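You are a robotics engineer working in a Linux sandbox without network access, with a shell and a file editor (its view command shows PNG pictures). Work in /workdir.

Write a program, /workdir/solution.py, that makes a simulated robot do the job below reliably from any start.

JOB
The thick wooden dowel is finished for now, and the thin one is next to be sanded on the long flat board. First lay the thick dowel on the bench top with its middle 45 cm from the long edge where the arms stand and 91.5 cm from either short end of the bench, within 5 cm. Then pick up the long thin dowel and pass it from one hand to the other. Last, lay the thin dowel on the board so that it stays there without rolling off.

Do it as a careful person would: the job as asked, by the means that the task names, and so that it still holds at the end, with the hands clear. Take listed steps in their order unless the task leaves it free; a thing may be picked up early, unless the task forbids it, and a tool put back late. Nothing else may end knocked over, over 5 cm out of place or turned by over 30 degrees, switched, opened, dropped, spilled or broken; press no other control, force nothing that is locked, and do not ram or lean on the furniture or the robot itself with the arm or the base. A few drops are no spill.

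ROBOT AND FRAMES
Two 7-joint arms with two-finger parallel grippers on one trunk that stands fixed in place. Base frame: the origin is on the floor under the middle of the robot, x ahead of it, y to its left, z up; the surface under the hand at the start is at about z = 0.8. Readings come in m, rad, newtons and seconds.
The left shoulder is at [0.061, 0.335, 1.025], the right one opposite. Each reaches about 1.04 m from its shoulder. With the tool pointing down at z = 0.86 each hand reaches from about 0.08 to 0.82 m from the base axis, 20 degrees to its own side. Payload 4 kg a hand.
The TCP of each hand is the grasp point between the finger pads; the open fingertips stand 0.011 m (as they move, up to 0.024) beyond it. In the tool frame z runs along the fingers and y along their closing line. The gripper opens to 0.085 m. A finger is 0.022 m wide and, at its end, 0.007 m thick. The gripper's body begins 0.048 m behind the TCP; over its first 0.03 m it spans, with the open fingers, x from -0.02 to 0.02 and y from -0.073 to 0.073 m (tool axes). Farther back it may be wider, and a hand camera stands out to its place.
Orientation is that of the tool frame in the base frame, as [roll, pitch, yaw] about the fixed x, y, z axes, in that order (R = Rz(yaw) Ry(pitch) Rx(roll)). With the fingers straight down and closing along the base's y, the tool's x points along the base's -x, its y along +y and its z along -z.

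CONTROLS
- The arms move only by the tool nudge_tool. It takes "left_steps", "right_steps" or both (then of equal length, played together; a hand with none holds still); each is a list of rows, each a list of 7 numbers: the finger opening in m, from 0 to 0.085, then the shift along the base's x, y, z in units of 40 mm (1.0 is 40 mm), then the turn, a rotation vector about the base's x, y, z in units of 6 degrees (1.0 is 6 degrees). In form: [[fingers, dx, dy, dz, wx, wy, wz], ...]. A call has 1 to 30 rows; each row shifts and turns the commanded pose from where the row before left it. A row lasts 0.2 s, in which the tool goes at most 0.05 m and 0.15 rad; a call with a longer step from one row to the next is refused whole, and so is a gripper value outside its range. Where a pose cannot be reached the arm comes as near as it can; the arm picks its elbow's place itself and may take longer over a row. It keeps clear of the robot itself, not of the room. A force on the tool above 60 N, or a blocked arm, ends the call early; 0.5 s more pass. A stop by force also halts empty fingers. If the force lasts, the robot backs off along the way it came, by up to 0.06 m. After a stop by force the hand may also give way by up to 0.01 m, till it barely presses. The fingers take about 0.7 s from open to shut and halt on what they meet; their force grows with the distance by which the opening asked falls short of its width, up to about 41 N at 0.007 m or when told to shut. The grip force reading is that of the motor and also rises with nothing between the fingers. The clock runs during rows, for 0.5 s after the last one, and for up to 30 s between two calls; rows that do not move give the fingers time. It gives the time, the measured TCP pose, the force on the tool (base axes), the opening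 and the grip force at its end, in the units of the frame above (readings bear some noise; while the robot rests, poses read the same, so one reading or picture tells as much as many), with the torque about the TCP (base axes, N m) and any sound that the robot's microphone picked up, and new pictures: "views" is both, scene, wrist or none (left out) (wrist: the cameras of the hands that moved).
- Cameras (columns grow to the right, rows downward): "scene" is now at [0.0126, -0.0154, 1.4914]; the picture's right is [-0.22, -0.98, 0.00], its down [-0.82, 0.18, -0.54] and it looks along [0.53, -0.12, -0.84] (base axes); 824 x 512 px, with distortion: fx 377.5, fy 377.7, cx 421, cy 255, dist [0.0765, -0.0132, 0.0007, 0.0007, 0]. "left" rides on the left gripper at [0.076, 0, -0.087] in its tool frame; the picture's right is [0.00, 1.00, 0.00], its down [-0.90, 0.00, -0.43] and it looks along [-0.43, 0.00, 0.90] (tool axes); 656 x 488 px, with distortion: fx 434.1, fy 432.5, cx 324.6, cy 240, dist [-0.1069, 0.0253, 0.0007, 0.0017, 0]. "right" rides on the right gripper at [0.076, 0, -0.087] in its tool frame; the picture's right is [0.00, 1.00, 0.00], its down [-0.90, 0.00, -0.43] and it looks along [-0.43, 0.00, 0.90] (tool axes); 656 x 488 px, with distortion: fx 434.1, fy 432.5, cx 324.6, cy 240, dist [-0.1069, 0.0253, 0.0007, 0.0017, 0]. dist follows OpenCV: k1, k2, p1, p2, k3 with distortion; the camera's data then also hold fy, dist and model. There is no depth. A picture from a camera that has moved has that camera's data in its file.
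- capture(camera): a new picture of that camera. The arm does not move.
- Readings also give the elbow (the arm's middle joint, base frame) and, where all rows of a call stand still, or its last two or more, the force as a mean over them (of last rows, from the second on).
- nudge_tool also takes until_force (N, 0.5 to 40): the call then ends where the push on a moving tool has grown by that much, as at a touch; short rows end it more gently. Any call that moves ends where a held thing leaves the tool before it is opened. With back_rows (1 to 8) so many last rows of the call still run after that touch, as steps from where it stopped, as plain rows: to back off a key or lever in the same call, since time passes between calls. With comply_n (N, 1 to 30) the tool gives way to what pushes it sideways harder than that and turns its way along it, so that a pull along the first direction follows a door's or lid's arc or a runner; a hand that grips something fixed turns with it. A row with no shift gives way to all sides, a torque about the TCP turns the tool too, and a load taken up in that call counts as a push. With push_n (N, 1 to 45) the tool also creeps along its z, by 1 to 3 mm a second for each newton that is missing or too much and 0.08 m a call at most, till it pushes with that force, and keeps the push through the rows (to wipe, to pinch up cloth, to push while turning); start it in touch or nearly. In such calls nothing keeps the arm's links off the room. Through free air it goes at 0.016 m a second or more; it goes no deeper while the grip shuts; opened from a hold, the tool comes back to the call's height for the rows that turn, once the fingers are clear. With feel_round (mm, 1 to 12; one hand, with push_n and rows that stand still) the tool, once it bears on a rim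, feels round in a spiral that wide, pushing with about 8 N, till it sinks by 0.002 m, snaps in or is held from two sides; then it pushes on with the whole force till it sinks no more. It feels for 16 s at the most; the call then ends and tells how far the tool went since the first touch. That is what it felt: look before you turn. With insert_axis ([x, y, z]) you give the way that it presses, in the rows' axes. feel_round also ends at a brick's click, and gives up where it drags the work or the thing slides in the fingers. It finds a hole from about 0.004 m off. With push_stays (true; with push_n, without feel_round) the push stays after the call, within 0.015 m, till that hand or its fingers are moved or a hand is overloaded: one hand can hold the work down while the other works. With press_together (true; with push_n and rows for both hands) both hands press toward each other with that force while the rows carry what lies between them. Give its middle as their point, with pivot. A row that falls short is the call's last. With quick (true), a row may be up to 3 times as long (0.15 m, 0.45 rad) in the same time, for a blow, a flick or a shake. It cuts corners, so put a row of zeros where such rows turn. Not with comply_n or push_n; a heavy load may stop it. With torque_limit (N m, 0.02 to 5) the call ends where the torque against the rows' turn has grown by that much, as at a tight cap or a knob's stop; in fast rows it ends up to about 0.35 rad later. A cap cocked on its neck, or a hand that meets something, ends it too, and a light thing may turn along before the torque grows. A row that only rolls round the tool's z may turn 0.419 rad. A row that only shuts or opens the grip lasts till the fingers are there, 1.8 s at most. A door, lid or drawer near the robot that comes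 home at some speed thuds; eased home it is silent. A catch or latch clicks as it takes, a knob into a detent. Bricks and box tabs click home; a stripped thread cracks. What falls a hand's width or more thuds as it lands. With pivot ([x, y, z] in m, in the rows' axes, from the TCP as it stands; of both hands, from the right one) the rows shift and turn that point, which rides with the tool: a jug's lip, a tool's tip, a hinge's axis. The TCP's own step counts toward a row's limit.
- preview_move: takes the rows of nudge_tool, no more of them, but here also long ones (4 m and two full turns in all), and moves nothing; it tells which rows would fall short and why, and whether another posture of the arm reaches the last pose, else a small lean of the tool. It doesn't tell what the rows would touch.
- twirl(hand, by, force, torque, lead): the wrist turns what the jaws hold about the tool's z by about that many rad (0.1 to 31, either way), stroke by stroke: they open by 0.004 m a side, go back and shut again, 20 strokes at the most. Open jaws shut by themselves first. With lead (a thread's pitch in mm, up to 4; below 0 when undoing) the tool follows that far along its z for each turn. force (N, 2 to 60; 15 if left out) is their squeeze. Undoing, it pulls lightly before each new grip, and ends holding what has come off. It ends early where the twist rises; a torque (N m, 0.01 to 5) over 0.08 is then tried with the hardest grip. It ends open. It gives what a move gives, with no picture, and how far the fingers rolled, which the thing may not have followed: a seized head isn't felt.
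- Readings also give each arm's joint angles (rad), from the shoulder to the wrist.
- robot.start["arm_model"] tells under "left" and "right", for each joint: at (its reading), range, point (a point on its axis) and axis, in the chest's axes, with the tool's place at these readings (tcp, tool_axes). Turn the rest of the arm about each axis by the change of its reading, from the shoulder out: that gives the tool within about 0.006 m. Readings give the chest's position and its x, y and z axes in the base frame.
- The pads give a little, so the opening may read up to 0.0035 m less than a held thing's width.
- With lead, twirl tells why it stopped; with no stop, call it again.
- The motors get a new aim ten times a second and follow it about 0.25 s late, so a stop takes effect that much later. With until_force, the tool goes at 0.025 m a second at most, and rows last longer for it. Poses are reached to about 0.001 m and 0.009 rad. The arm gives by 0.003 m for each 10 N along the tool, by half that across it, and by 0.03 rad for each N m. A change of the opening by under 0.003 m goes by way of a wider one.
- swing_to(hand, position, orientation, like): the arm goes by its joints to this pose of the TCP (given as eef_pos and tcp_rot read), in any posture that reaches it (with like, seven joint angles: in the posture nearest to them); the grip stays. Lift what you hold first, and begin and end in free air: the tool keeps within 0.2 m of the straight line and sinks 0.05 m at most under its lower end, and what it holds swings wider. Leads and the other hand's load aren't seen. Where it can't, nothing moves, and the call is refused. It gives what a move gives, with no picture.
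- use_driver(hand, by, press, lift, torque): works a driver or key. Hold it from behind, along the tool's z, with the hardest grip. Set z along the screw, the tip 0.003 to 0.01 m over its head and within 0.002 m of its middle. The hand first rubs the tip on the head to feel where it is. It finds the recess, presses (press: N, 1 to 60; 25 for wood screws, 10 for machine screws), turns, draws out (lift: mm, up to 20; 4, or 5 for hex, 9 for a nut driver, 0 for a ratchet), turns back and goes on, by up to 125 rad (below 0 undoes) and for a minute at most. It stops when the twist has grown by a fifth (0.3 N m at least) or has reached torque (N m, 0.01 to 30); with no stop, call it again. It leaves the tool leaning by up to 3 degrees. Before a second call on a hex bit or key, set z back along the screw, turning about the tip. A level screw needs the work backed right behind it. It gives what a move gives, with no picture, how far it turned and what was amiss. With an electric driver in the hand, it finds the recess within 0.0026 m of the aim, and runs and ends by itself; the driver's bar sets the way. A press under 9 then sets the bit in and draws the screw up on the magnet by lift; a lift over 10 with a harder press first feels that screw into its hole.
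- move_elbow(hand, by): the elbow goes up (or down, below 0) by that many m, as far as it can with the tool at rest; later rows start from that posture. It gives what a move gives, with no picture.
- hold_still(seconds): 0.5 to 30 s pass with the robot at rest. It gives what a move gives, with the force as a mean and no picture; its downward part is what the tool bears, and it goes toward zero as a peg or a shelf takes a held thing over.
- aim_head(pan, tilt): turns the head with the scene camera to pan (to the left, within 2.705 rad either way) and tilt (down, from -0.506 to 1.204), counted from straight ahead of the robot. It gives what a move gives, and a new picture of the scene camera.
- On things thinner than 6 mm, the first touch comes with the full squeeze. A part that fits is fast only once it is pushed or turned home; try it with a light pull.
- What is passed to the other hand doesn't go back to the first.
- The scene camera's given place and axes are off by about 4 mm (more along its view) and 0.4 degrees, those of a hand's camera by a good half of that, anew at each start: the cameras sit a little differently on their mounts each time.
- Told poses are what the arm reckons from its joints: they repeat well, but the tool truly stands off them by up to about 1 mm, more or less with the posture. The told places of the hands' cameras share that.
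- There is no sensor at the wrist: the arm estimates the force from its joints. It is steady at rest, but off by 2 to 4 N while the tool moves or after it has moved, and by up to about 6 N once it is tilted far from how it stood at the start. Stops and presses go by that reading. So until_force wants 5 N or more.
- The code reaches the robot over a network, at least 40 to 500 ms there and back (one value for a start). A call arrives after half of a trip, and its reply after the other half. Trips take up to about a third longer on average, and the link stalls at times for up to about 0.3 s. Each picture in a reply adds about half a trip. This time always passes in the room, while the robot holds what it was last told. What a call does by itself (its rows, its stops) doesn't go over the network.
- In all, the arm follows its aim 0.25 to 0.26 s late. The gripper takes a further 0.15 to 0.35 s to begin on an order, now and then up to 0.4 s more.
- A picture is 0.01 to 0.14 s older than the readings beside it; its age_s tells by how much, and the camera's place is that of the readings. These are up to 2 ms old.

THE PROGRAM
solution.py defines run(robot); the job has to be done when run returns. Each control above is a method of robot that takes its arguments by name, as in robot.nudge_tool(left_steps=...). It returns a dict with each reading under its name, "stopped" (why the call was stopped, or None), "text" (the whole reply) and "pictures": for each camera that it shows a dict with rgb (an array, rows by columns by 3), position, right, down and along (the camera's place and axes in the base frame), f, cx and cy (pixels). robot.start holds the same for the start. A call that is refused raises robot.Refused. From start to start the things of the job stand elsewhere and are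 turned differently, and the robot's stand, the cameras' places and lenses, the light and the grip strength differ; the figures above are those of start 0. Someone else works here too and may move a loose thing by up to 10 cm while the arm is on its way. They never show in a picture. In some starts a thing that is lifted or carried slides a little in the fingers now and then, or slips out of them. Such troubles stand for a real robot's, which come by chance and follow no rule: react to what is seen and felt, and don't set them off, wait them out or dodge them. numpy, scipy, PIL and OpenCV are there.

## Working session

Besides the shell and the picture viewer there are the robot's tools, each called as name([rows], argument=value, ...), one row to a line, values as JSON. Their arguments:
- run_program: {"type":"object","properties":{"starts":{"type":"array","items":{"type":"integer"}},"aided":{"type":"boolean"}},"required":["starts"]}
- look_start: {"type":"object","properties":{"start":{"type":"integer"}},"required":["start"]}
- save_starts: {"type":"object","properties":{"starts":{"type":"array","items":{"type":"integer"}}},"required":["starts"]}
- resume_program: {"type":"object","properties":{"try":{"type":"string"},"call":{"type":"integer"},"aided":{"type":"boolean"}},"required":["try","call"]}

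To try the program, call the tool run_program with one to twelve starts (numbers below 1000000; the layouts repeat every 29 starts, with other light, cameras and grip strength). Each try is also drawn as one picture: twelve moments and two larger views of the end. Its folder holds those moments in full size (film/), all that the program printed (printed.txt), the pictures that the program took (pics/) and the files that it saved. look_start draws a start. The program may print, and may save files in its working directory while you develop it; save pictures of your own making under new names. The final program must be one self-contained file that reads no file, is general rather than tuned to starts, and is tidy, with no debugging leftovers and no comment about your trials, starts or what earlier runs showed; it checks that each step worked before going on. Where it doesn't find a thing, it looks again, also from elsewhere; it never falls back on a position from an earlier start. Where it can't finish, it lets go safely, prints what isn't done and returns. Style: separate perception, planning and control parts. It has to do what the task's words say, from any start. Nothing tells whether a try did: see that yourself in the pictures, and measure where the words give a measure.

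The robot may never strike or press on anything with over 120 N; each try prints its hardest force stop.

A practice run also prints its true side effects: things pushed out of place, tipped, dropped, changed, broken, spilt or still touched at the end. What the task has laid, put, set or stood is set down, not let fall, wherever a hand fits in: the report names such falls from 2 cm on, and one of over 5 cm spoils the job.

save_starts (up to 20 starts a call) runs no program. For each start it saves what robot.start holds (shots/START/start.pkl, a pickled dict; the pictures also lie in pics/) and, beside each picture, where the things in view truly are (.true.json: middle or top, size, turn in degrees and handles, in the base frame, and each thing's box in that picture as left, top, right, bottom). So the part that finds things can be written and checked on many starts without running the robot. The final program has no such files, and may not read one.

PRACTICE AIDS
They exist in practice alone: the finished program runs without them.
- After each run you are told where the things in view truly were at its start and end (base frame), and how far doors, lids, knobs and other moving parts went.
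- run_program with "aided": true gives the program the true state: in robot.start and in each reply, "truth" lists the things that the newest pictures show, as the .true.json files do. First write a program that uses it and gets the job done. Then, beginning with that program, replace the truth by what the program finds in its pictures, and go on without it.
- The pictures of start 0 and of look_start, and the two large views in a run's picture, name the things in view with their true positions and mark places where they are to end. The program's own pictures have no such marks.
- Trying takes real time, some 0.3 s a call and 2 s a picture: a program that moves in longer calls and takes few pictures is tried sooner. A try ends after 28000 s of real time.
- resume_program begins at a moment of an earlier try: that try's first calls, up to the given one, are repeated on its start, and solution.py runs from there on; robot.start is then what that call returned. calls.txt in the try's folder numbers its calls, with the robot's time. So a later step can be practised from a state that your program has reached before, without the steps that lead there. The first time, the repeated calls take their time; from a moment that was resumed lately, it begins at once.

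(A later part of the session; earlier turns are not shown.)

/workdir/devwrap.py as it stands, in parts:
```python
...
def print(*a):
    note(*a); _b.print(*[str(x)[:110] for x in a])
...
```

run_program(starts=[1020,1021,1022,1023,1024,1025,1026,1027,1028,1029])

```text
start 1020: the program ran to its end; ended at 262 s after 114 calls; force stops 0; side effects: none; picture: runs/021_start1020/film.png
truly, at the start (base frame, m): thick four-spot dowel middle [0.266, 0.078, 0.854], turned 92.0 degrees; bench top top [0.49, 0.045, 0.8], turned 90.0 degrees; thin dowel middle [0.484, -0.11, 0.808], turned -97.0 degrees; backer board top top [0.281, -0.032, 0.838], turned 93.0 degrees; cordless drill middle [0.349, -0.558, 0.936], turned -62.0 degrees; drill speed switch middle [0.357, -0.572, 1.028], slid to 0.0 (shut 0.0, open 0.014); backer board middle [0.281, -0.032, 0.819], turned 93.0 degrees; battery pack middle [0.348, -0.556, 0.823], turned -62.0 degrees; spare bar clamp release lever middle [0.596, -0.574, 0.81], turned to -0.0 degrees (shut 0.0, open 22.0); spare bar clamp middle [0.663, -0.638, 0.811], turned -80.0 degrees; pencil middle [0.415, 0.5, 0.804], turned 114.0 degrees; drill chuck middle [0.406, -0.665, 0.996], turned to 0.0 degrees (shut 0.0, open 360.0); spare bar clamp trigger middle [0.569, -0.609, 0.811], turned to -0.0 degrees (shut 0.0, open 24.0); spare bar clamp sliding jaw middle [0.616, -0.621, 0.811], slid to 0.035 (shut 0.0, open 0.155)
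truly, at the end (base frame, m): thick four-spot dowel middle [0.645, 0.05, 0.816], turned 90.0 degrees; bench top top [0.49, 0.045, 0.8], turned 90.0 degrees; thin dowel middle [0.281, -0.023, 0.846], turned -87.0 degrees; backer board top top [0.281, -0.032, 0.838], turned 93.0 degrees; drill speed switch middle [0.357, -0.572, 1.028], slid to 0.0 (shut 0.0, open 0.014); cordless drill middle [0.349, -0.558, 0.936], turned -62.0 degrees; drill chuck middle [0.406, -0.665, 0.996], turned to 0.0 degrees (shut 0.0, open 360.0); pencil middle [0.415, 0.5, 0.804], turned 114.0 degrees; battery pack middle [0.348, -0.556, 0.823], turned -62.0 degrees; coarse sanding block middle [0.52, 0.59, 0.816], turned 102.0 degrees; tape measure middle [0.29, 0.62, 0.833], turned 110.0 degrees; spare bar clamp release lever middle [0.596, -0.574, 0.81], turned to -0.0 degrees (shut 0.0, open 22.0)
truly, parts that move: drill speed switch slides from 0 (shut) to 14 (open) mm: 0 at the start, 0 to 0 on the way, 0 at the end; spare bar clamp release lever turns from 0 (shut) to 22 (open) degrees: -0 at the start, -0 to -0 on the way, -0 at the end; drill chuck turns from 0 (shut) to 360 (open) degrees: 0 at the start, 0 to 0 on the way, 0 at the end; spare bar clamp trigger turns from 0 (shut) to 24 (open) degrees: -0 at the start, -0 to -0 on the way, -0 at the end; spare bar clamp sliding jaw slides from 0 (shut) to 155 (open) mm: 35 at the start, 35 to 35 on the way, 35 at the end
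Setback: the left hand does not hold the thick dowel
The job is done.

start 1021: the program ran to its end; ended at 212 s after 112 calls; force stops 0; side effects: none; picture: runs/021_start1021/film.png
truly, at the start (base frame, m): thick four-spot dowel middle [0.316, 0.128, 0.854], turned 92.0 degrees; bench top top [0.54, 0.095, 0.8], turned 90.0 degrees; thin dowel middle [0.541, -0.004, 0.808], turned 92.0 degrees; backer board top top [0.331, 0.018, 0.838], turned 93.0 degrees; backer board middle [0.331, 0.018, 0.819], turned 93.0 degrees; pencil middle [0.465, 0.55, 0.804], turned 114.0 degrees; cordless drill middle [0.399, -0.508, 0.936], turned -62.0 degrees; drill speed switch middle [0.407, -0.522, 1.028], slid to 0.0 (shut 0.0, open 0.014); battery pack middle [0.398, -0.506, 0.823], turned -62.0 degrees; spare bar clamp release lever middle [0.645, -0.525, 0.81], turned to -0.0 degrees (shut 0.0, open 22.0); spare bar clamp middle [0.713, -0.588, 0.811], turned -80.0 degrees; coarse sanding block middle [0.57, 0.64, 0.816], turned 102.0 degrees; drill chuck middle [0.456, -0.615, 0.996], turned to 0.0 degrees (shut 0.0, open 360.0); spare bar clamp trigger middle [0.618, -0.559, 0.811], turned to -0.0 degrees (shut 0.0, open 24.0); tape measure middle [0.34, 0.67, 0.833], turned 110.0 degrees
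truly, at the end (base frame, m): thick four-spot dowel middle [0.705, 0.101, 0.816], turned 90.0 degrees; bench top top [0.54, 0.095, 0.8], turned 90.0 degrees; thin dowel middle [0.331, 0.062, 0.846], turned 93.0 degrees; backer board top top [0.331, 0.018, 0.838], turned 93.0 degrees; drill speed switch middle [0.407, -0.522, 1.028], slid to 0.0 (shut 0.0, open 0.014); drill direction switch middle [0.401, -0.5, 0.962], slid to 0.006 (shut -0.006, open 0.006); cordless drill middle [0.399, -0.508, 0.936], turned -62.0 degrees; drill chuck middle [0.456, -0.615, 0.996], turned to 0.0 degrees (shut 0.0, open 360.0); battery pack middle [0.398, -0.506, 0.823], turned -62.0 degrees; pencil middle [0.465, 0.55, 0.804], turned 114.0 degrees
truly, parts that move: drill speed switch slides from 0 (shut) to 14 (open) mm: 0 at the start, 0 to 0 on the way, 0 at the end; spare bar clamp release lever turns from 0 (shut) to 22 (open) degrees: -0 at the start, -0 to -0 on the way, -0 at the end; drill chuck turns from 0 (shut) to 360 (open) degrees: 0 at the start, 0 to 0 on the way, 0 at the end; spare bar clamp trigger turns from 0 (shut) to 24 (open) degrees: -0 at the start, -0 to -0 on the way, -0 at the end; drill direction switch slides from -6 (shut) to 6 (open) mm: 6 at the start, 6 to 6 on the way, 6 at the end
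Setback: the left hand does not hold the thin dowel
The job is done.

start 1022: the program ran to its end; ended at 177 s after 91 calls; force stops 0; side effects: none; picture: runs/021_start1022/film.png
truly, at the start (base frame, m): thick four-spot dowel middle [0.216, 0.128, 0.854], turned 92.0 degrees; bench top top [0.44, 0.095, 0.8], turned 90.0 degrees; thin dowel middle [0.456, -0.116, 0.808], turned -95.0 degrees; backer board top top [0.231, 0.018, 0.838], turned 93.0 degrees; backer board middle [0.231, 0.018, 0.819], turned 93.0 degrees; pencil middle [0.365, 0.55, 0.804], turned 114.0 degrees; coarse sanding block middle [0.47, 0.64, 0.816], turned 102.0 degrees; cordless drill middle [0.299, -0.508, 0.936], turned -62.0 degrees; drill speed switch middle [0.307, -0.522, 1.028], slid to 0.0 (shut 0.0, open 0.014); fine sanding block middle [0.6, 0.68, 0.816], turned 82.0 degrees
truly, at the end (base frame, m): thick four-spot dowel middle [0.596, 0.093, 0.816], turned 90.0 degrees; bench top top [0.44, 0.095, 0.8], turned 90.0 degrees; thin dowel middle [0.231, 0.033, 0.846], turned -87.0 degrees; backer board top top [0.231, 0.018, 0.838], turned 93.0 degrees; drill speed switch middle [0.307, -0.522, 1.028], slid to 0.0 (shut 0.0, open 0.014); drill direction switch middle [0.302, -0.5, 0.962], slid to 0.006 (shut -0.006, open 0.006); drill chuck middle [0.356, -0.615, 0.996], turned to 0.0 degrees (shut 0.0, open 360.0); cordless drill middle [0.299, -0.508, 0.936], turned -62.0 degrees; battery pack middle [0.298, -0.506, 0.823], turned -62.0 degrees; spare bar clamp release lever middle [0.546, -0.524, 0.81], turned to -0.0 degrees (shut 0.0, open 22.0); spare bar clamp trigger middle [0.519, -0.559, 0.811], turned to -0.0 degrees (shut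 0.0, open 24.0); pencil middle [0.365, 0.55, 0.804], turned 114.0 degrees; spare bar clamp middle [0.613, -0.588, 0.811], turned -80.0 degrees; spare bar clamp sliding jaw middle [0.566, -0.571, 0.811], slid to 0.035 (shut 0.0, open 0.155); coarse sanding block middle [0.47, 0.64, 0.816], turned 102.0 degrees
truly, parts that move: drill speed switch slides from 0 (shut) to 14 (open) mm: 0 at the start, 0 to 0 on the way, 0 at the end; drill chuck turns from 0 (shut) to 360 (open) degrees: 0 at the start, 0 to 0 on the way, 0 at the end; spare bar clamp release lever turns from 0 (shut) to 22 (open) degrees: -0 at the start, -0 to -0 on the way, -0 at the end; spare bar clamp trigger turns from 0 (shut) to 24 (open) degrees: -0 at the start, -0 to -0 on the way, -0 at the end; spare bar clamp sliding jaw slides from 0 (shut) to 155 (open) mm: 35 at the start, 35 to 35 on the way, 35 at the end; drill direction switch slides from -6 (shut) to 6 (open) mm: 6 at the start, 6 to 6 on the way, 6 at the end
The job is done.

start 1023: the program ran to its end; ended at 201 s after 92 calls; force stops 0; side effects: none; picture: runs/021_start1023/film.png
truly, at the start (base frame, m): thick four-spot dowel middle [0.316, 0.028, 0.854], turned 92.0 degrees; bench top top [0.54, -0.005, 0.8], turned 90.0 degrees; thin dowel middle [0.527, -0.163, 0.808], turned 95.0 degrees; backer board top top [0.331, -0.082, 0.838], turned 93.0 degrees; wood chip middle [0.385, -0.108, 0.801], turned 100.0 degrees; backer board middle [0.331, -0.082, 0.819], turned 93.0 degrees; cordless drill middle [0.399, -0.608, 0.936], turned -62.0 degrees; drill speed switch middle [0.407, -0.622, 1.028], slid to 0.0 (shut 0.0, open 0.014); battery pack middle [0.398, -0.606, 0.823],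 turned -62.0 degrees; pencil middle [0.465, 0.45, 0.804], turned 114.0 degrees; drill chuck middle [0.456, -0.715, 0.996], turned to 0.0 degrees (shut 0.0, open 360.0); spare bar clamp release lever middle [0.646, -0.624, 0.81], turned to -0.0 degrees (shut 0.0, open 22.0); spare bar clamp middle [0.713, -0.688, 0.811], turned -80.0 degrees
truly, at the end (base frame, m): thick four-spot dowel middle [0.699, 0.009, 0.816], turned 90.0 degrees; bench top top [0.54, -0.005, 0.8], turned 90.0 degrees; thin dowel middle [0.327, -0.057, 0.846], turned 93.0 degrees; backer board top top [0.331, -0.082, 0.838], turned 93.0 degrees; drill speed switch middle [0.407, -0.622, 1.028], slid to 0.0 (shut 0.0, open 0.014); cordless drill middle [0.399, -0.608, 0.936], turned -62.0 degrees; drill chuck middle [0.456, -0.715, 0.996], turned to 0.0 degrees (shut 0.0, open 360.0); pencil middle [0.465, 0.45, 0.804], turned 114.0 degrees; tape measure middle [0.34, 0.57, 0.833], turned 110.0 degrees; coarse sanding block middle [0.57, 0.54, 0.816], turned 102.0 degrees; battery pack middle [0.398, -0.606, 0.823], turned -62.0 degrees
truly, parts that move: drill speed switch slides from 0 (shut) to 14 (open) mm: 0 at the start, 0 to 0 on the way, 0 at the end; drill chuck turns from 0 (shut) to 360 (open) degrees: 0 at the start, 0 to 0 on the way, 0 at the end; spare bar clamp release lever turns from 0 (shut) to 22 (open) degrees: -0 at the start, -0 to -0 on the way, -0 at the end; spare bar clamp trigger turns from 0 (shut) to 24 (open) degrees: -0 at the start, -0 to -0 on the way, -0 at the end
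The job is done.

start 1024: the program ran to its end; ended at 165 s after 91 calls; force stops 0; side effects: none; picture: runs/021_start1024/film.png
truly, at the start (base frame, m): thick four-spot dowel middle [0.316, 0.078, 0.854], turned 92.0 degrees; bench top top [0.54, 0.045, 0.8], turned 90.0 degrees; thin dowel middle [0.578, -0.074, 0.808], turned 96.0 degrees; backer board top top [0.331, -0.032, 0.838], turned 93.0 degrees; backer board middle [0.331, -0.032, 0.819], turned 93.0 degrees; pencil middle [0.465, 0.5, 0.804], turned 114.0 degrees; coarse sanding block middle [0.57, 0.59, 0.816], turned 102.0 degrees; cordless drill middle [0.399, -0.558, 0.936], turned -62.0 degrees; drill speed switch middle [0.407, -0.572, 1.028], slid to 0.0 (shut 0.0, open 0.014); tape measure middle [0.34, 0.62, 0.833], turned 110.0 degrees
truly, at the end (base frame, m): thick four-spot dowel middle [0.701, 0.035, 0.816], turned 90.0 degrees; bench top top [0.54, 0.045, 0.8], turned 90.0 degrees; thin dowel middle [0.33, 0.005, 0.846], turned 93.0 degrees; backer board top top [0.331, -0.032, 0.838], turned 93.0 degrees; drill speed switch middle [0.407, -0.572, 1.028], slid to 0.0 (shut 0.0, open 0.014); cordless drill middle [0.399, -0.558, 0.936], turned -62.0 degrees; drill chuck middle [0.456, -0.665, 0.996], turned to 0.0 degrees (shut 0.0, open 360.0); battery pack middle [0.398, -0.556, 0.823], turned -62.0 degrees; pencil middle [0.465, 0.5, 0.804], turned 114.0 degrees; tape measure middle [0.34, 0.62, 0.833], turned 110.0 degrees; coarse sanding block middle [0.57, 0.59, 0.816], turned 102.0 degrees
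truly, parts that move: drill speed switch slides from 0 (shut) to 14 (open) mm: 0 at the start, 0 to 0 on the way, 0 at the end; drill chuck turns from 0 (shut) to 360 (open) degrees: 0 at the start, 0 to 0 on the way, 0 at the end; spare bar clamp release lever turns from 0 (shut) to 22 (open) degrees: -0 at the start, -0 to -0 on the way, -0 at the end
The job is done.

start 1025: the program ran to its end; ended at 178 s after 91 calls; force stops 0; side effects: none; picture: runs/021_start1025/film.png
truly, at the start (base frame, m): thick four-spot dowel middle [0.266, 0.078, 0.854], turned 92.0 degrees; bench top top [0.49, 0.045, 0.8], turned 90.0 degrees; thin dowel middle [0.469, -0.11, 0.808], turned 87.0 degrees; backer board top top [0.281, -0.032, 0.838], turned 93.0 degrees; cordless drill middle [0.349, -0.558, 0.936], turned -62.0 degrees; backer board middle [0.281, -0.032, 0.819], turned 93.0 degrees; drill speed switch middle [0.357, -0.572, 1.028], slid to 0.0 (shut 0.0, open 0.014); pencil middle [0.415, 0.5, 0.804], turned 114.0 degrees; battery pack middle [0.348, -0.556, 0.823], turned -62.0 degrees; spare bar clamp middle [0.663, -0.638, 0.811], turned -80.0 degrees; spare bar clamp release lever middle [0.595, -0.575, 0.81], turned to -0.0 degrees (shut 0.0, open 22.0); spare bar clamp trigger middle [0.568, -0.609, 0.811], turned to -0.0 degrees (shut 0.0, open 24.0); drill chuck middle [0.406, -0.665, 0.996], turned to 0.0 degrees (shut 0.0, open 360.0)
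truly, at the end (base frame, m): thick four-spot dowel middle [0.646, 0.034, 0.816], turned 90.0 degrees; bench top top [0.49, 0.045, 0.8], turned 90.0 degrees; thin dowel middle [0.279, -0.018, 0.846], turned 93.0 degrees; backer board top top [0.281, -0.032, 0.838], turned 93.0 degrees; drill speed switch middle [0.357, -0.572, 1.028], slid to 0.0 (shut 0.0, open 0.014); drill direction switch middle [0.351, -0.55, 0.962], slid to 0.006 (shut -0.006, open 0.006); cordless drill middle [0.349, -0.558, 0.936], turned -62.0 degrees; drill chuck middle [0.406, -0.665, 0.996], turned to 0.0 degrees (shut 0.0, open 360.0); pencil middle [0.415, 0.5, 0.804], turned 114.0 degrees; battery pack middle [0.348, -0.556, 0.823], turned -62.0 degrees; coarse sanding block middle [0.52, 0.59, 0.816], turned 102.0 degrees; tape measure middle [0.29, 0.62, 0.833], turned 110.0 degrees; spare bar clamp release lever middle [0.595, -0.575, 0.81], turned to -0.0 degrees (shut 0.0, open 22.0)
truly, parts that move: drill speed switch slides from 0 (shut) to 14 (open) mm: 0 at the start, 0 to 0 on the way, 0 at the end; spare bar clamp release lever turns from 0 (shut) to 22 (open) degrees: -0 at the start, -0 to -0 on the way, -0 at the end; spare bar clamp trigger turns from 0 (shut) to 24 (open) degrees: -0 at the start, -0 to -0 on the way, -0 at the end; drill chuck turns from 0 (shut) to 360 (open) degrees: 0 at the start, 0 to 0 on the way, 0 at the end; drill direction switch slides from -6 (shut) to 6 (open) mm: 6 at the start, 6 to 6 on the way, 6 at the end
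The job is done.

start 1026: the program ran to its end; ended at 195 s after 91 calls; force stops 0; side effects: none; picture: runs/021_start1026/film.png
truly, at the start (base frame, m): thick four-spot dowel middle [0.216, 0.078, 0.854], turned 92.0 degrees; bench top top [0.44, 0.045, 0.8], turned 90.0 degrees; thin dowel middle [0.449, -0.06, 0.808], turned -88.0 degrees; backer board top top [0.231, -0.032, 0.838], turned 93.0 degrees; backer board middle [0.231, -0.032, 0.819], turned 93.0 degrees; pencil middle [0.365, 0.5, 0.804], turned 114.0 degrees; cordless drill middle [0.299, -0.558, 0.936], turned -62.0 degrees; spare bar clamp middle [0.613, -0.638, 0.811], turned -80.0 degrees
truly, at the end (base frame, m): thick four-spot dowel middle [0.597, 0.062, 0.816], turned 90.0 degrees; bench top top [0.44, 0.045, 0.8], turned 90.0 degrees; thin dowel middle [0.231, -0.008, 0.846], turned -87.0 degrees; backer board top top [0.231, -0.032, 0.838], turned 93.0 degrees; drill speed switch middle [0.307, -0.572, 1.028], slid to 0.0 (shut 0.0, open 0.014); cordless drill middle [0.299, -0.558, 0.936], turned -62.0 degrees; drill chuck middle [0.356, -0.665, 0.996], turned to 0.0 degrees (shut 0.0, open 360.0); pencil middle [0.365, 0.5, 0.804], turned 114.0 degrees; coarse sanding block middle [0.47, 0.59, 0.816], turned 102.0 degrees; battery pack middle [0.298, -0.556, 0.823], turned -62.0 degrees; spare bar clamp release lever middle [0.545, -0.575, 0.81], turned to -0.0 degrees (shut 0.0, open 22.0); spare bar clamp trigger middle [0.518, -0.609, 0.811], turned to -0.0 degrees (shut 0.0, open 24.0); spare bar clamp middle [0.613, -0.638, 0.811], turned -80.0 degrees
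truly, parts that move: spare bar clamp release lever turns from 0 (shut) to 22 (open) degrees: -0 at the start, -0 to -0 on the way, -0 at the end; spare bar clamp trigger turns from 0 (shut) to 24 (open) degrees: -0 at the start, -0 to -0 on the way, -0 at the end; drill speed switch slides from 0 (shut) to 14 (open) mm: 0 at the start, 0 to 0 on the way, 0 at the end; drill chuck turns from 0 (shut) to 360 (open) degrees: 0 at the start, 0 to 0 on the way, 0 at the end
The job is done.

start 1027: the program ran to its end; ended at 209 s after 90 calls; force stops 0; side effects: none; picture: runs/021_start1027/film.png
truly, at the start (base frame, m): thick four-spot dowel middle [0.216, 0.078, 0.854], turned 92.0 degrees; bench top top [0.44, 0.045, 0.8], turned 90.0 degrees; thin dowel middle [0.438, -0.219, 0.808], turned -89.0 degrees; backer board top top [0.231, -0.032, 0.838], turned 93.0 degrees; backer board middle [0.231, -0.032, 0.819], turned 93.0 degrees; pencil middle [0.365, 0.5, 0.804], turned 114.0 degrees; drill speed switch middle [0.307, -0.572, 1.028], slid to 0.0 (shut 0.0, open 0.014); cordless drill middle [0.299, -0.558, 0.936], turned -62.0 degrees; coarse sanding block middle [0.47, 0.59, 0.816], turned 102.0 degrees
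truly, at the end (base frame, m): thick four-spot dowel middle [0.601, 0.043, 0.816], turned 90.0 degrees; bench top top [0.44, 0.045, 0.8], turned 90.0 degrees; thin dowel middle [0.236, -0.024, 0.846], turned -87.0 degrees; backer board top top [0.231, -0.032, 0.838], turned 93.0 degrees; drill speed switch middle [0.307, -0.572, 1.028], slid to 0.0 (shut 0.0, open 0.014); drill direction switch middle [0.302, -0.55, 0.962], slid to 0.006 (shut -0.006, open 0.006); cordless drill middle [0.299, -0.558, 0.936], turned -62.0 degrees; drill chuck middle [0.356, -0.665, 0.996], turned to 0.0 degrees (shut 0.0, open 360.0); pencil middle [0.365, 0.5, 0.804], turned 114.0 degrees; coarse sanding block middle [0.47, 0.59, 0.816], turned 102.0 degrees; battery pack middle [0.298, -0.556, 0.823], turned -62.0 degrees; spare bar clamp release lever middle [0.546, -0.574, 0.81], turned to -0.0 degrees (shut 0.0, open 22.0); spare bar clamp trigger middle [0.519, -0.609, 0.811], turned to -0.0 degrees (shut 0.0, open 24.0); spare bar clamp middle [0.613, -0.638, 0.811], turned -80.0 degrees
truly, parts that move: drill speed switch slides from 0 (shut) to 14 (open) mm: 0 at the start, 0 to 0 on the way, 0 at the end; drill chuck turns from 0 (shut) to 360 (open) degrees: 0 at the start, 0 to 0 on the way, 0 at the end; spare bar clamp release lever turns from 0 (shut) to 22 (open) degrees: -0 at the start, -0 to -0 on the way, -0 at the end; spare bar clamp trigger turns from 0 (shut) to 24 (open) degrees: -0 at the start, -0 to -0 on the way, -0 at the end; drill direction switch slides from -6 (shut) to 6 (open) mm: 6 at the start, 6 to 6 on the way, 6 at the end; spare bar clamp sliding jaw slides from 0 (shut) to 155 (open) mm: 35 at the start, 35 to 35 on the way, 35 at the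 end
The job is done.

start 1028: the program ran to its end; ended at 170 s after 91 calls; force stops 0; side effects: none; picture: runs/021_start1028/film.png
truly, at the start (base frame, m): thick four-spot dowel middle [0.266, 0.028, 0.854], turned 92.0 degrees; bench top top [0.49, -0.005, 0.8], turned 90.0 degrees; thin dowel middle [0.495, -0.237, 0.808], turned -89.0 degrees; backer board top top [0.281, -0.082, 0.838], turned 93.0 degrees; drill speed switch middle [0.357, -0.622, 1.028], slid to 0.0 (shut 0.0, open 0.014); cordless drill middle [0.349, -0.608, 0.936], turned -62.0 degrees; backer board middle [0.281, -0.082, 0.819], turned 93.0 degrees; battery pack middle [0.348, -0.606, 0.823], turned -62.0 degrees; drill chuck middle [0.406, -0.715, 0.996], turned to 0.0 degrees (shut 0.0, open 360.0); spare bar clamp release lever middle [0.596, -0.624, 0.81], turned to -0.0 degrees (shut 0.0, open 22.0); pencil middle [0.415, 0.45, 0.804], turned 114.0 degrees; spare bar clamp middle [0.663, -0.688, 0.811], turned -80.0 degrees
truly, at the end (base frame, m): thick four-spot dowel middle [0.646, -0.012, 0.816], turned 90.0 degrees; bench top top [0.49, -0.005, 0.8], turned 90.0 degrees; thin dowel middle [0.281, -0.075, 0.846], turned -87.0 degrees; backer board top top [0.281, -0.082, 0.838], turned 93.0 degrees; drill speed switch middle [0.357, -0.622, 1.028], slid to 0.0 (shut 0.0, open 0.014); cordless drill middle [0.349, -0.608, 0.936], turned -62.0 degrees; drill chuck middle [0.406, -0.715, 0.996], turned to 0.0 degrees (shut 0.0, open 360.0); pencil middle [0.415, 0.45, 0.804], turned 114.0 degrees; coarse sanding block middle [0.52, 0.54, 0.816], turned 102.0 degrees; tape measure middle [0.29, 0.57, 0.833], turned 110.0 degrees; battery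 pack middle [0.348, -0.606, 0.823], turned -62.0 degrees
truly, parts that move: drill speed switch slides from 0 (shut) to 14 (open) mm: 0 at the start, 0 to 0 on the way, 0 at the end; drill chuck turns from 0 (shut) to 360 (open) degrees: 0 at the start, 0 to 0 on the way, 0 at the end; spare bar clamp release lever turns from 0 (shut) to 22 (open) degrees: -0 at the start, -0 to -0 on the way, -0 at the end; spare bar clamp trigger turns from 0 (shut) to 24 (open) degrees: -0 at the start, -0 to -0 on the way, -0 at the end; spare bar clamp sliding jaw slides from 0 (shut) to 155 (open) mm: 35 at the start, 35 to 35 on the way, 35 at the end
The job is done.

start 1029: the program ran to its end; ended at 162 s after 90 calls; force stops 0; side effects: none; picture: runs/021_start1029/film.png
truly, at the start (base frame, m): thick four-spot dowel middle [0.316, 0.078, 0.854], turned 92.0 degrees; bench top top [0.54, 0.045, 0.8], turned 90.0 degrees; thin dowel middle [0.566, -0.126, 0.808], turned 87.0 degrees; backer board top top [0.331, -0.032, 0.838], turned 93.0 degrees; backer board middle [0.331, -0.032, 0.819], turned 93.0 degrees; cordless drill middle [0.399, -0.558, 0.936], turned -62.0 degrees; drill speed switch middle [0.407, -0.572, 1.028], slid to 0.0 (shut 0.0, open 0.014); pencil middle [0.465, 0.5, 0.804], turned 114.0 degrees; battery pack middle [0.398, -0.556, 0.823], turned -62.0 degrees
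truly, at the end (base frame, m): thick four-spot dowel middle [0.704, 0.051, 0.816], turned 90.0 degrees; bench top top [0.54, 0.045, 0.8], turned 90.0 degrees; thin dowel middle [0.332, -0.002, 0.846], turned 94.0 degrees; backer board top top [0.331, -0.032, 0.838], turned 93.0 degrees; drill speed switch middle [0.407, -0.572, 1.028], slid to 0.0 (shut 0.0, open 0.014); drill direction switch middle [0.402, -0.55, 0.962], slid to 0.006 (shut -0.006, open 0.006); cordless drill middle [0.399, -0.558, 0.936], turned -62.0 degrees; drill chuck middle [0.456, -0.665, 0.996], turned to 0.0 degrees (shut 0.0, open 360.0); battery pack middle [0.398, -0.556, 0.823], turned -62.0 degrees; pencil middle [0.465, 0.5, 0.804], turned 114.0 degrees; tape measure middle [0.34, 0.62, 0.833], turned 110.0 degrees; coarse sanding block middle [0.57, 0.59, 0.816], turned 102.0 degrees
truly, parts that move: drill speed switch slides from 0 (shut) to 14 (open) mm: 0 at the start, 0 to 0 on the way, 0 at the end; drill chuck turns from 0 (shut) to 360 (open) degrees: 0 at the start, 0 to 0 on the way, 0 at the end; drill direction switch slides from -6 (shut) to 6 (open) mm: 6 at the start, 6 to 6 on the way, 6 at the end; spare bar clamp release lever turns from 0 (shut) to 22 (open) degrees: -0 at the start, -0 to -0 on the way, -0 at the end; spare bar clamp trigger turns from 0 (shut) to 24 (open) degrees: -0 at the start, -0 to -0 on the way, -0 at the end; spare bar clamp sliding jaw slides from 0 (shut) to 155 (open) mm: 35 at the start, 35 to 35 on the way, 35 at the end
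The job is done.
```

```bash
cd /workdir && cmp solution.py runs/021_start1021/solution.py && echo same && sed -n '50,92p' runs/021_start1021/calls.txt | awk '{printf "%s:%s ",$1,substr($4,1,3)}'; python - <<'E'
import glob,cv2,numpy as np
fs=sorted(glob.glob('/workdir/runs/021_start1021/pics/*_scene.png')); fs=[f for f in fs if 62<=int(f.split('/')[-1][:3])<=100]
print([f.split('/')[-1][:3] for f in fs]); ims=[]
for f in fs[:6]:
    im=cv2.resize(cv2.imread(f),(560,348)); cv2.putText(im,f.split('/')[-1][:3],(5,25),0,.8,(0,0,255),2); ims.append(im)
while len(ims)<6: ims.append(ims[0]*0)
cv2.imwrite('/workdir/v/a.png',np.vstack([np.hstack(ims[:3]),np.hstack(ims[3:])]))
E
```

```text
same
50:nud 51:cap 52:nud 53:nud 54:nud 55:cap 56:nud 57:nud 58:nud 59:nud 60:nud 61:nud 62:swi 63:cap 64:nud 65:nud 66:nud 67:nud 68:swi 69:aim 70:aim 71:aim 72:cap 73:cap 74:nud 75:cap 76:cap 77:cap 78:nud 79:nud 80:cap 81:cap 82:cap 83:nud 84:nud 85:nud 86:nud 87:nud 88:cap 89:cap 90:cap 91:nud 92:cap ['063', '068', '078', '085', '086', '087', '091', '096']
```

View /workdir/v/a.png

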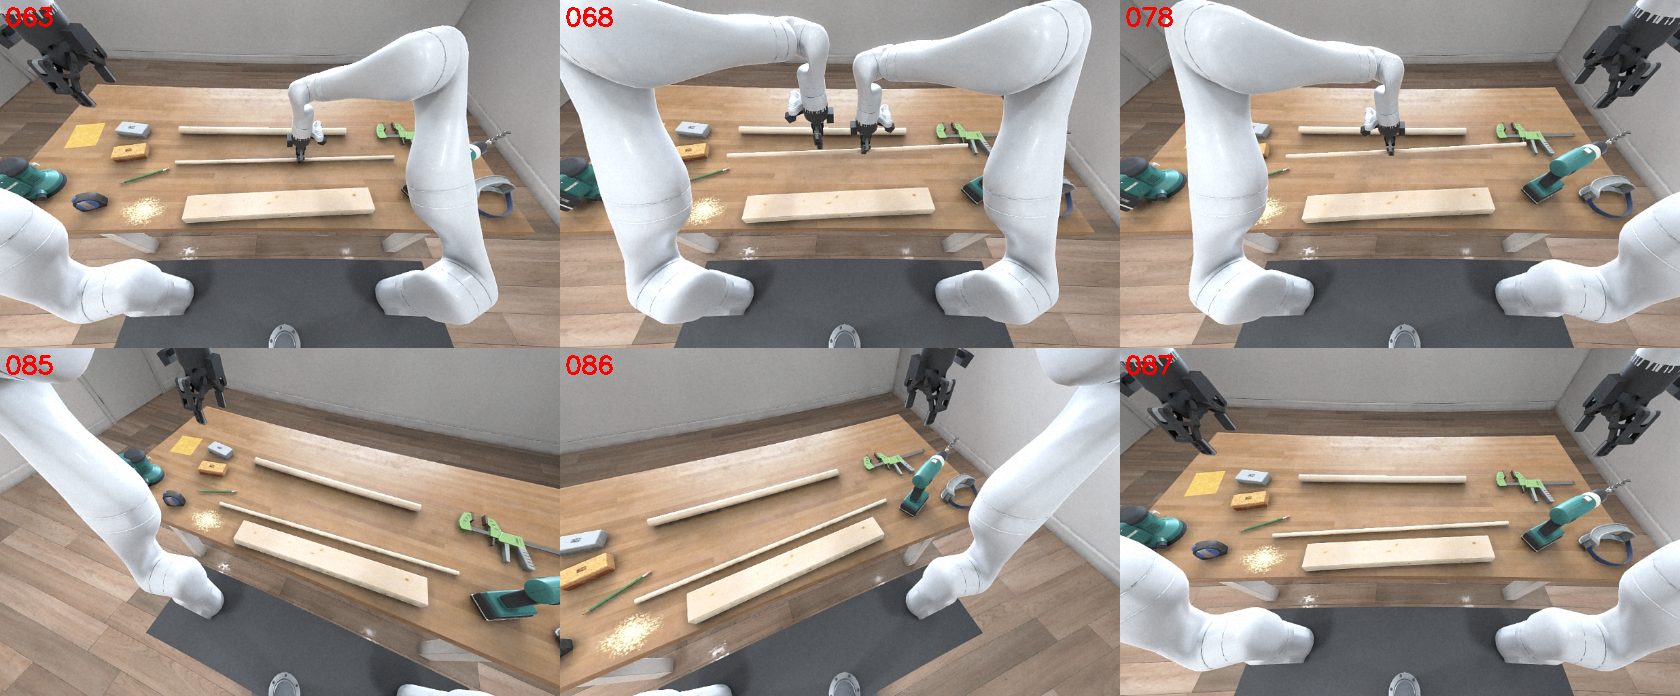

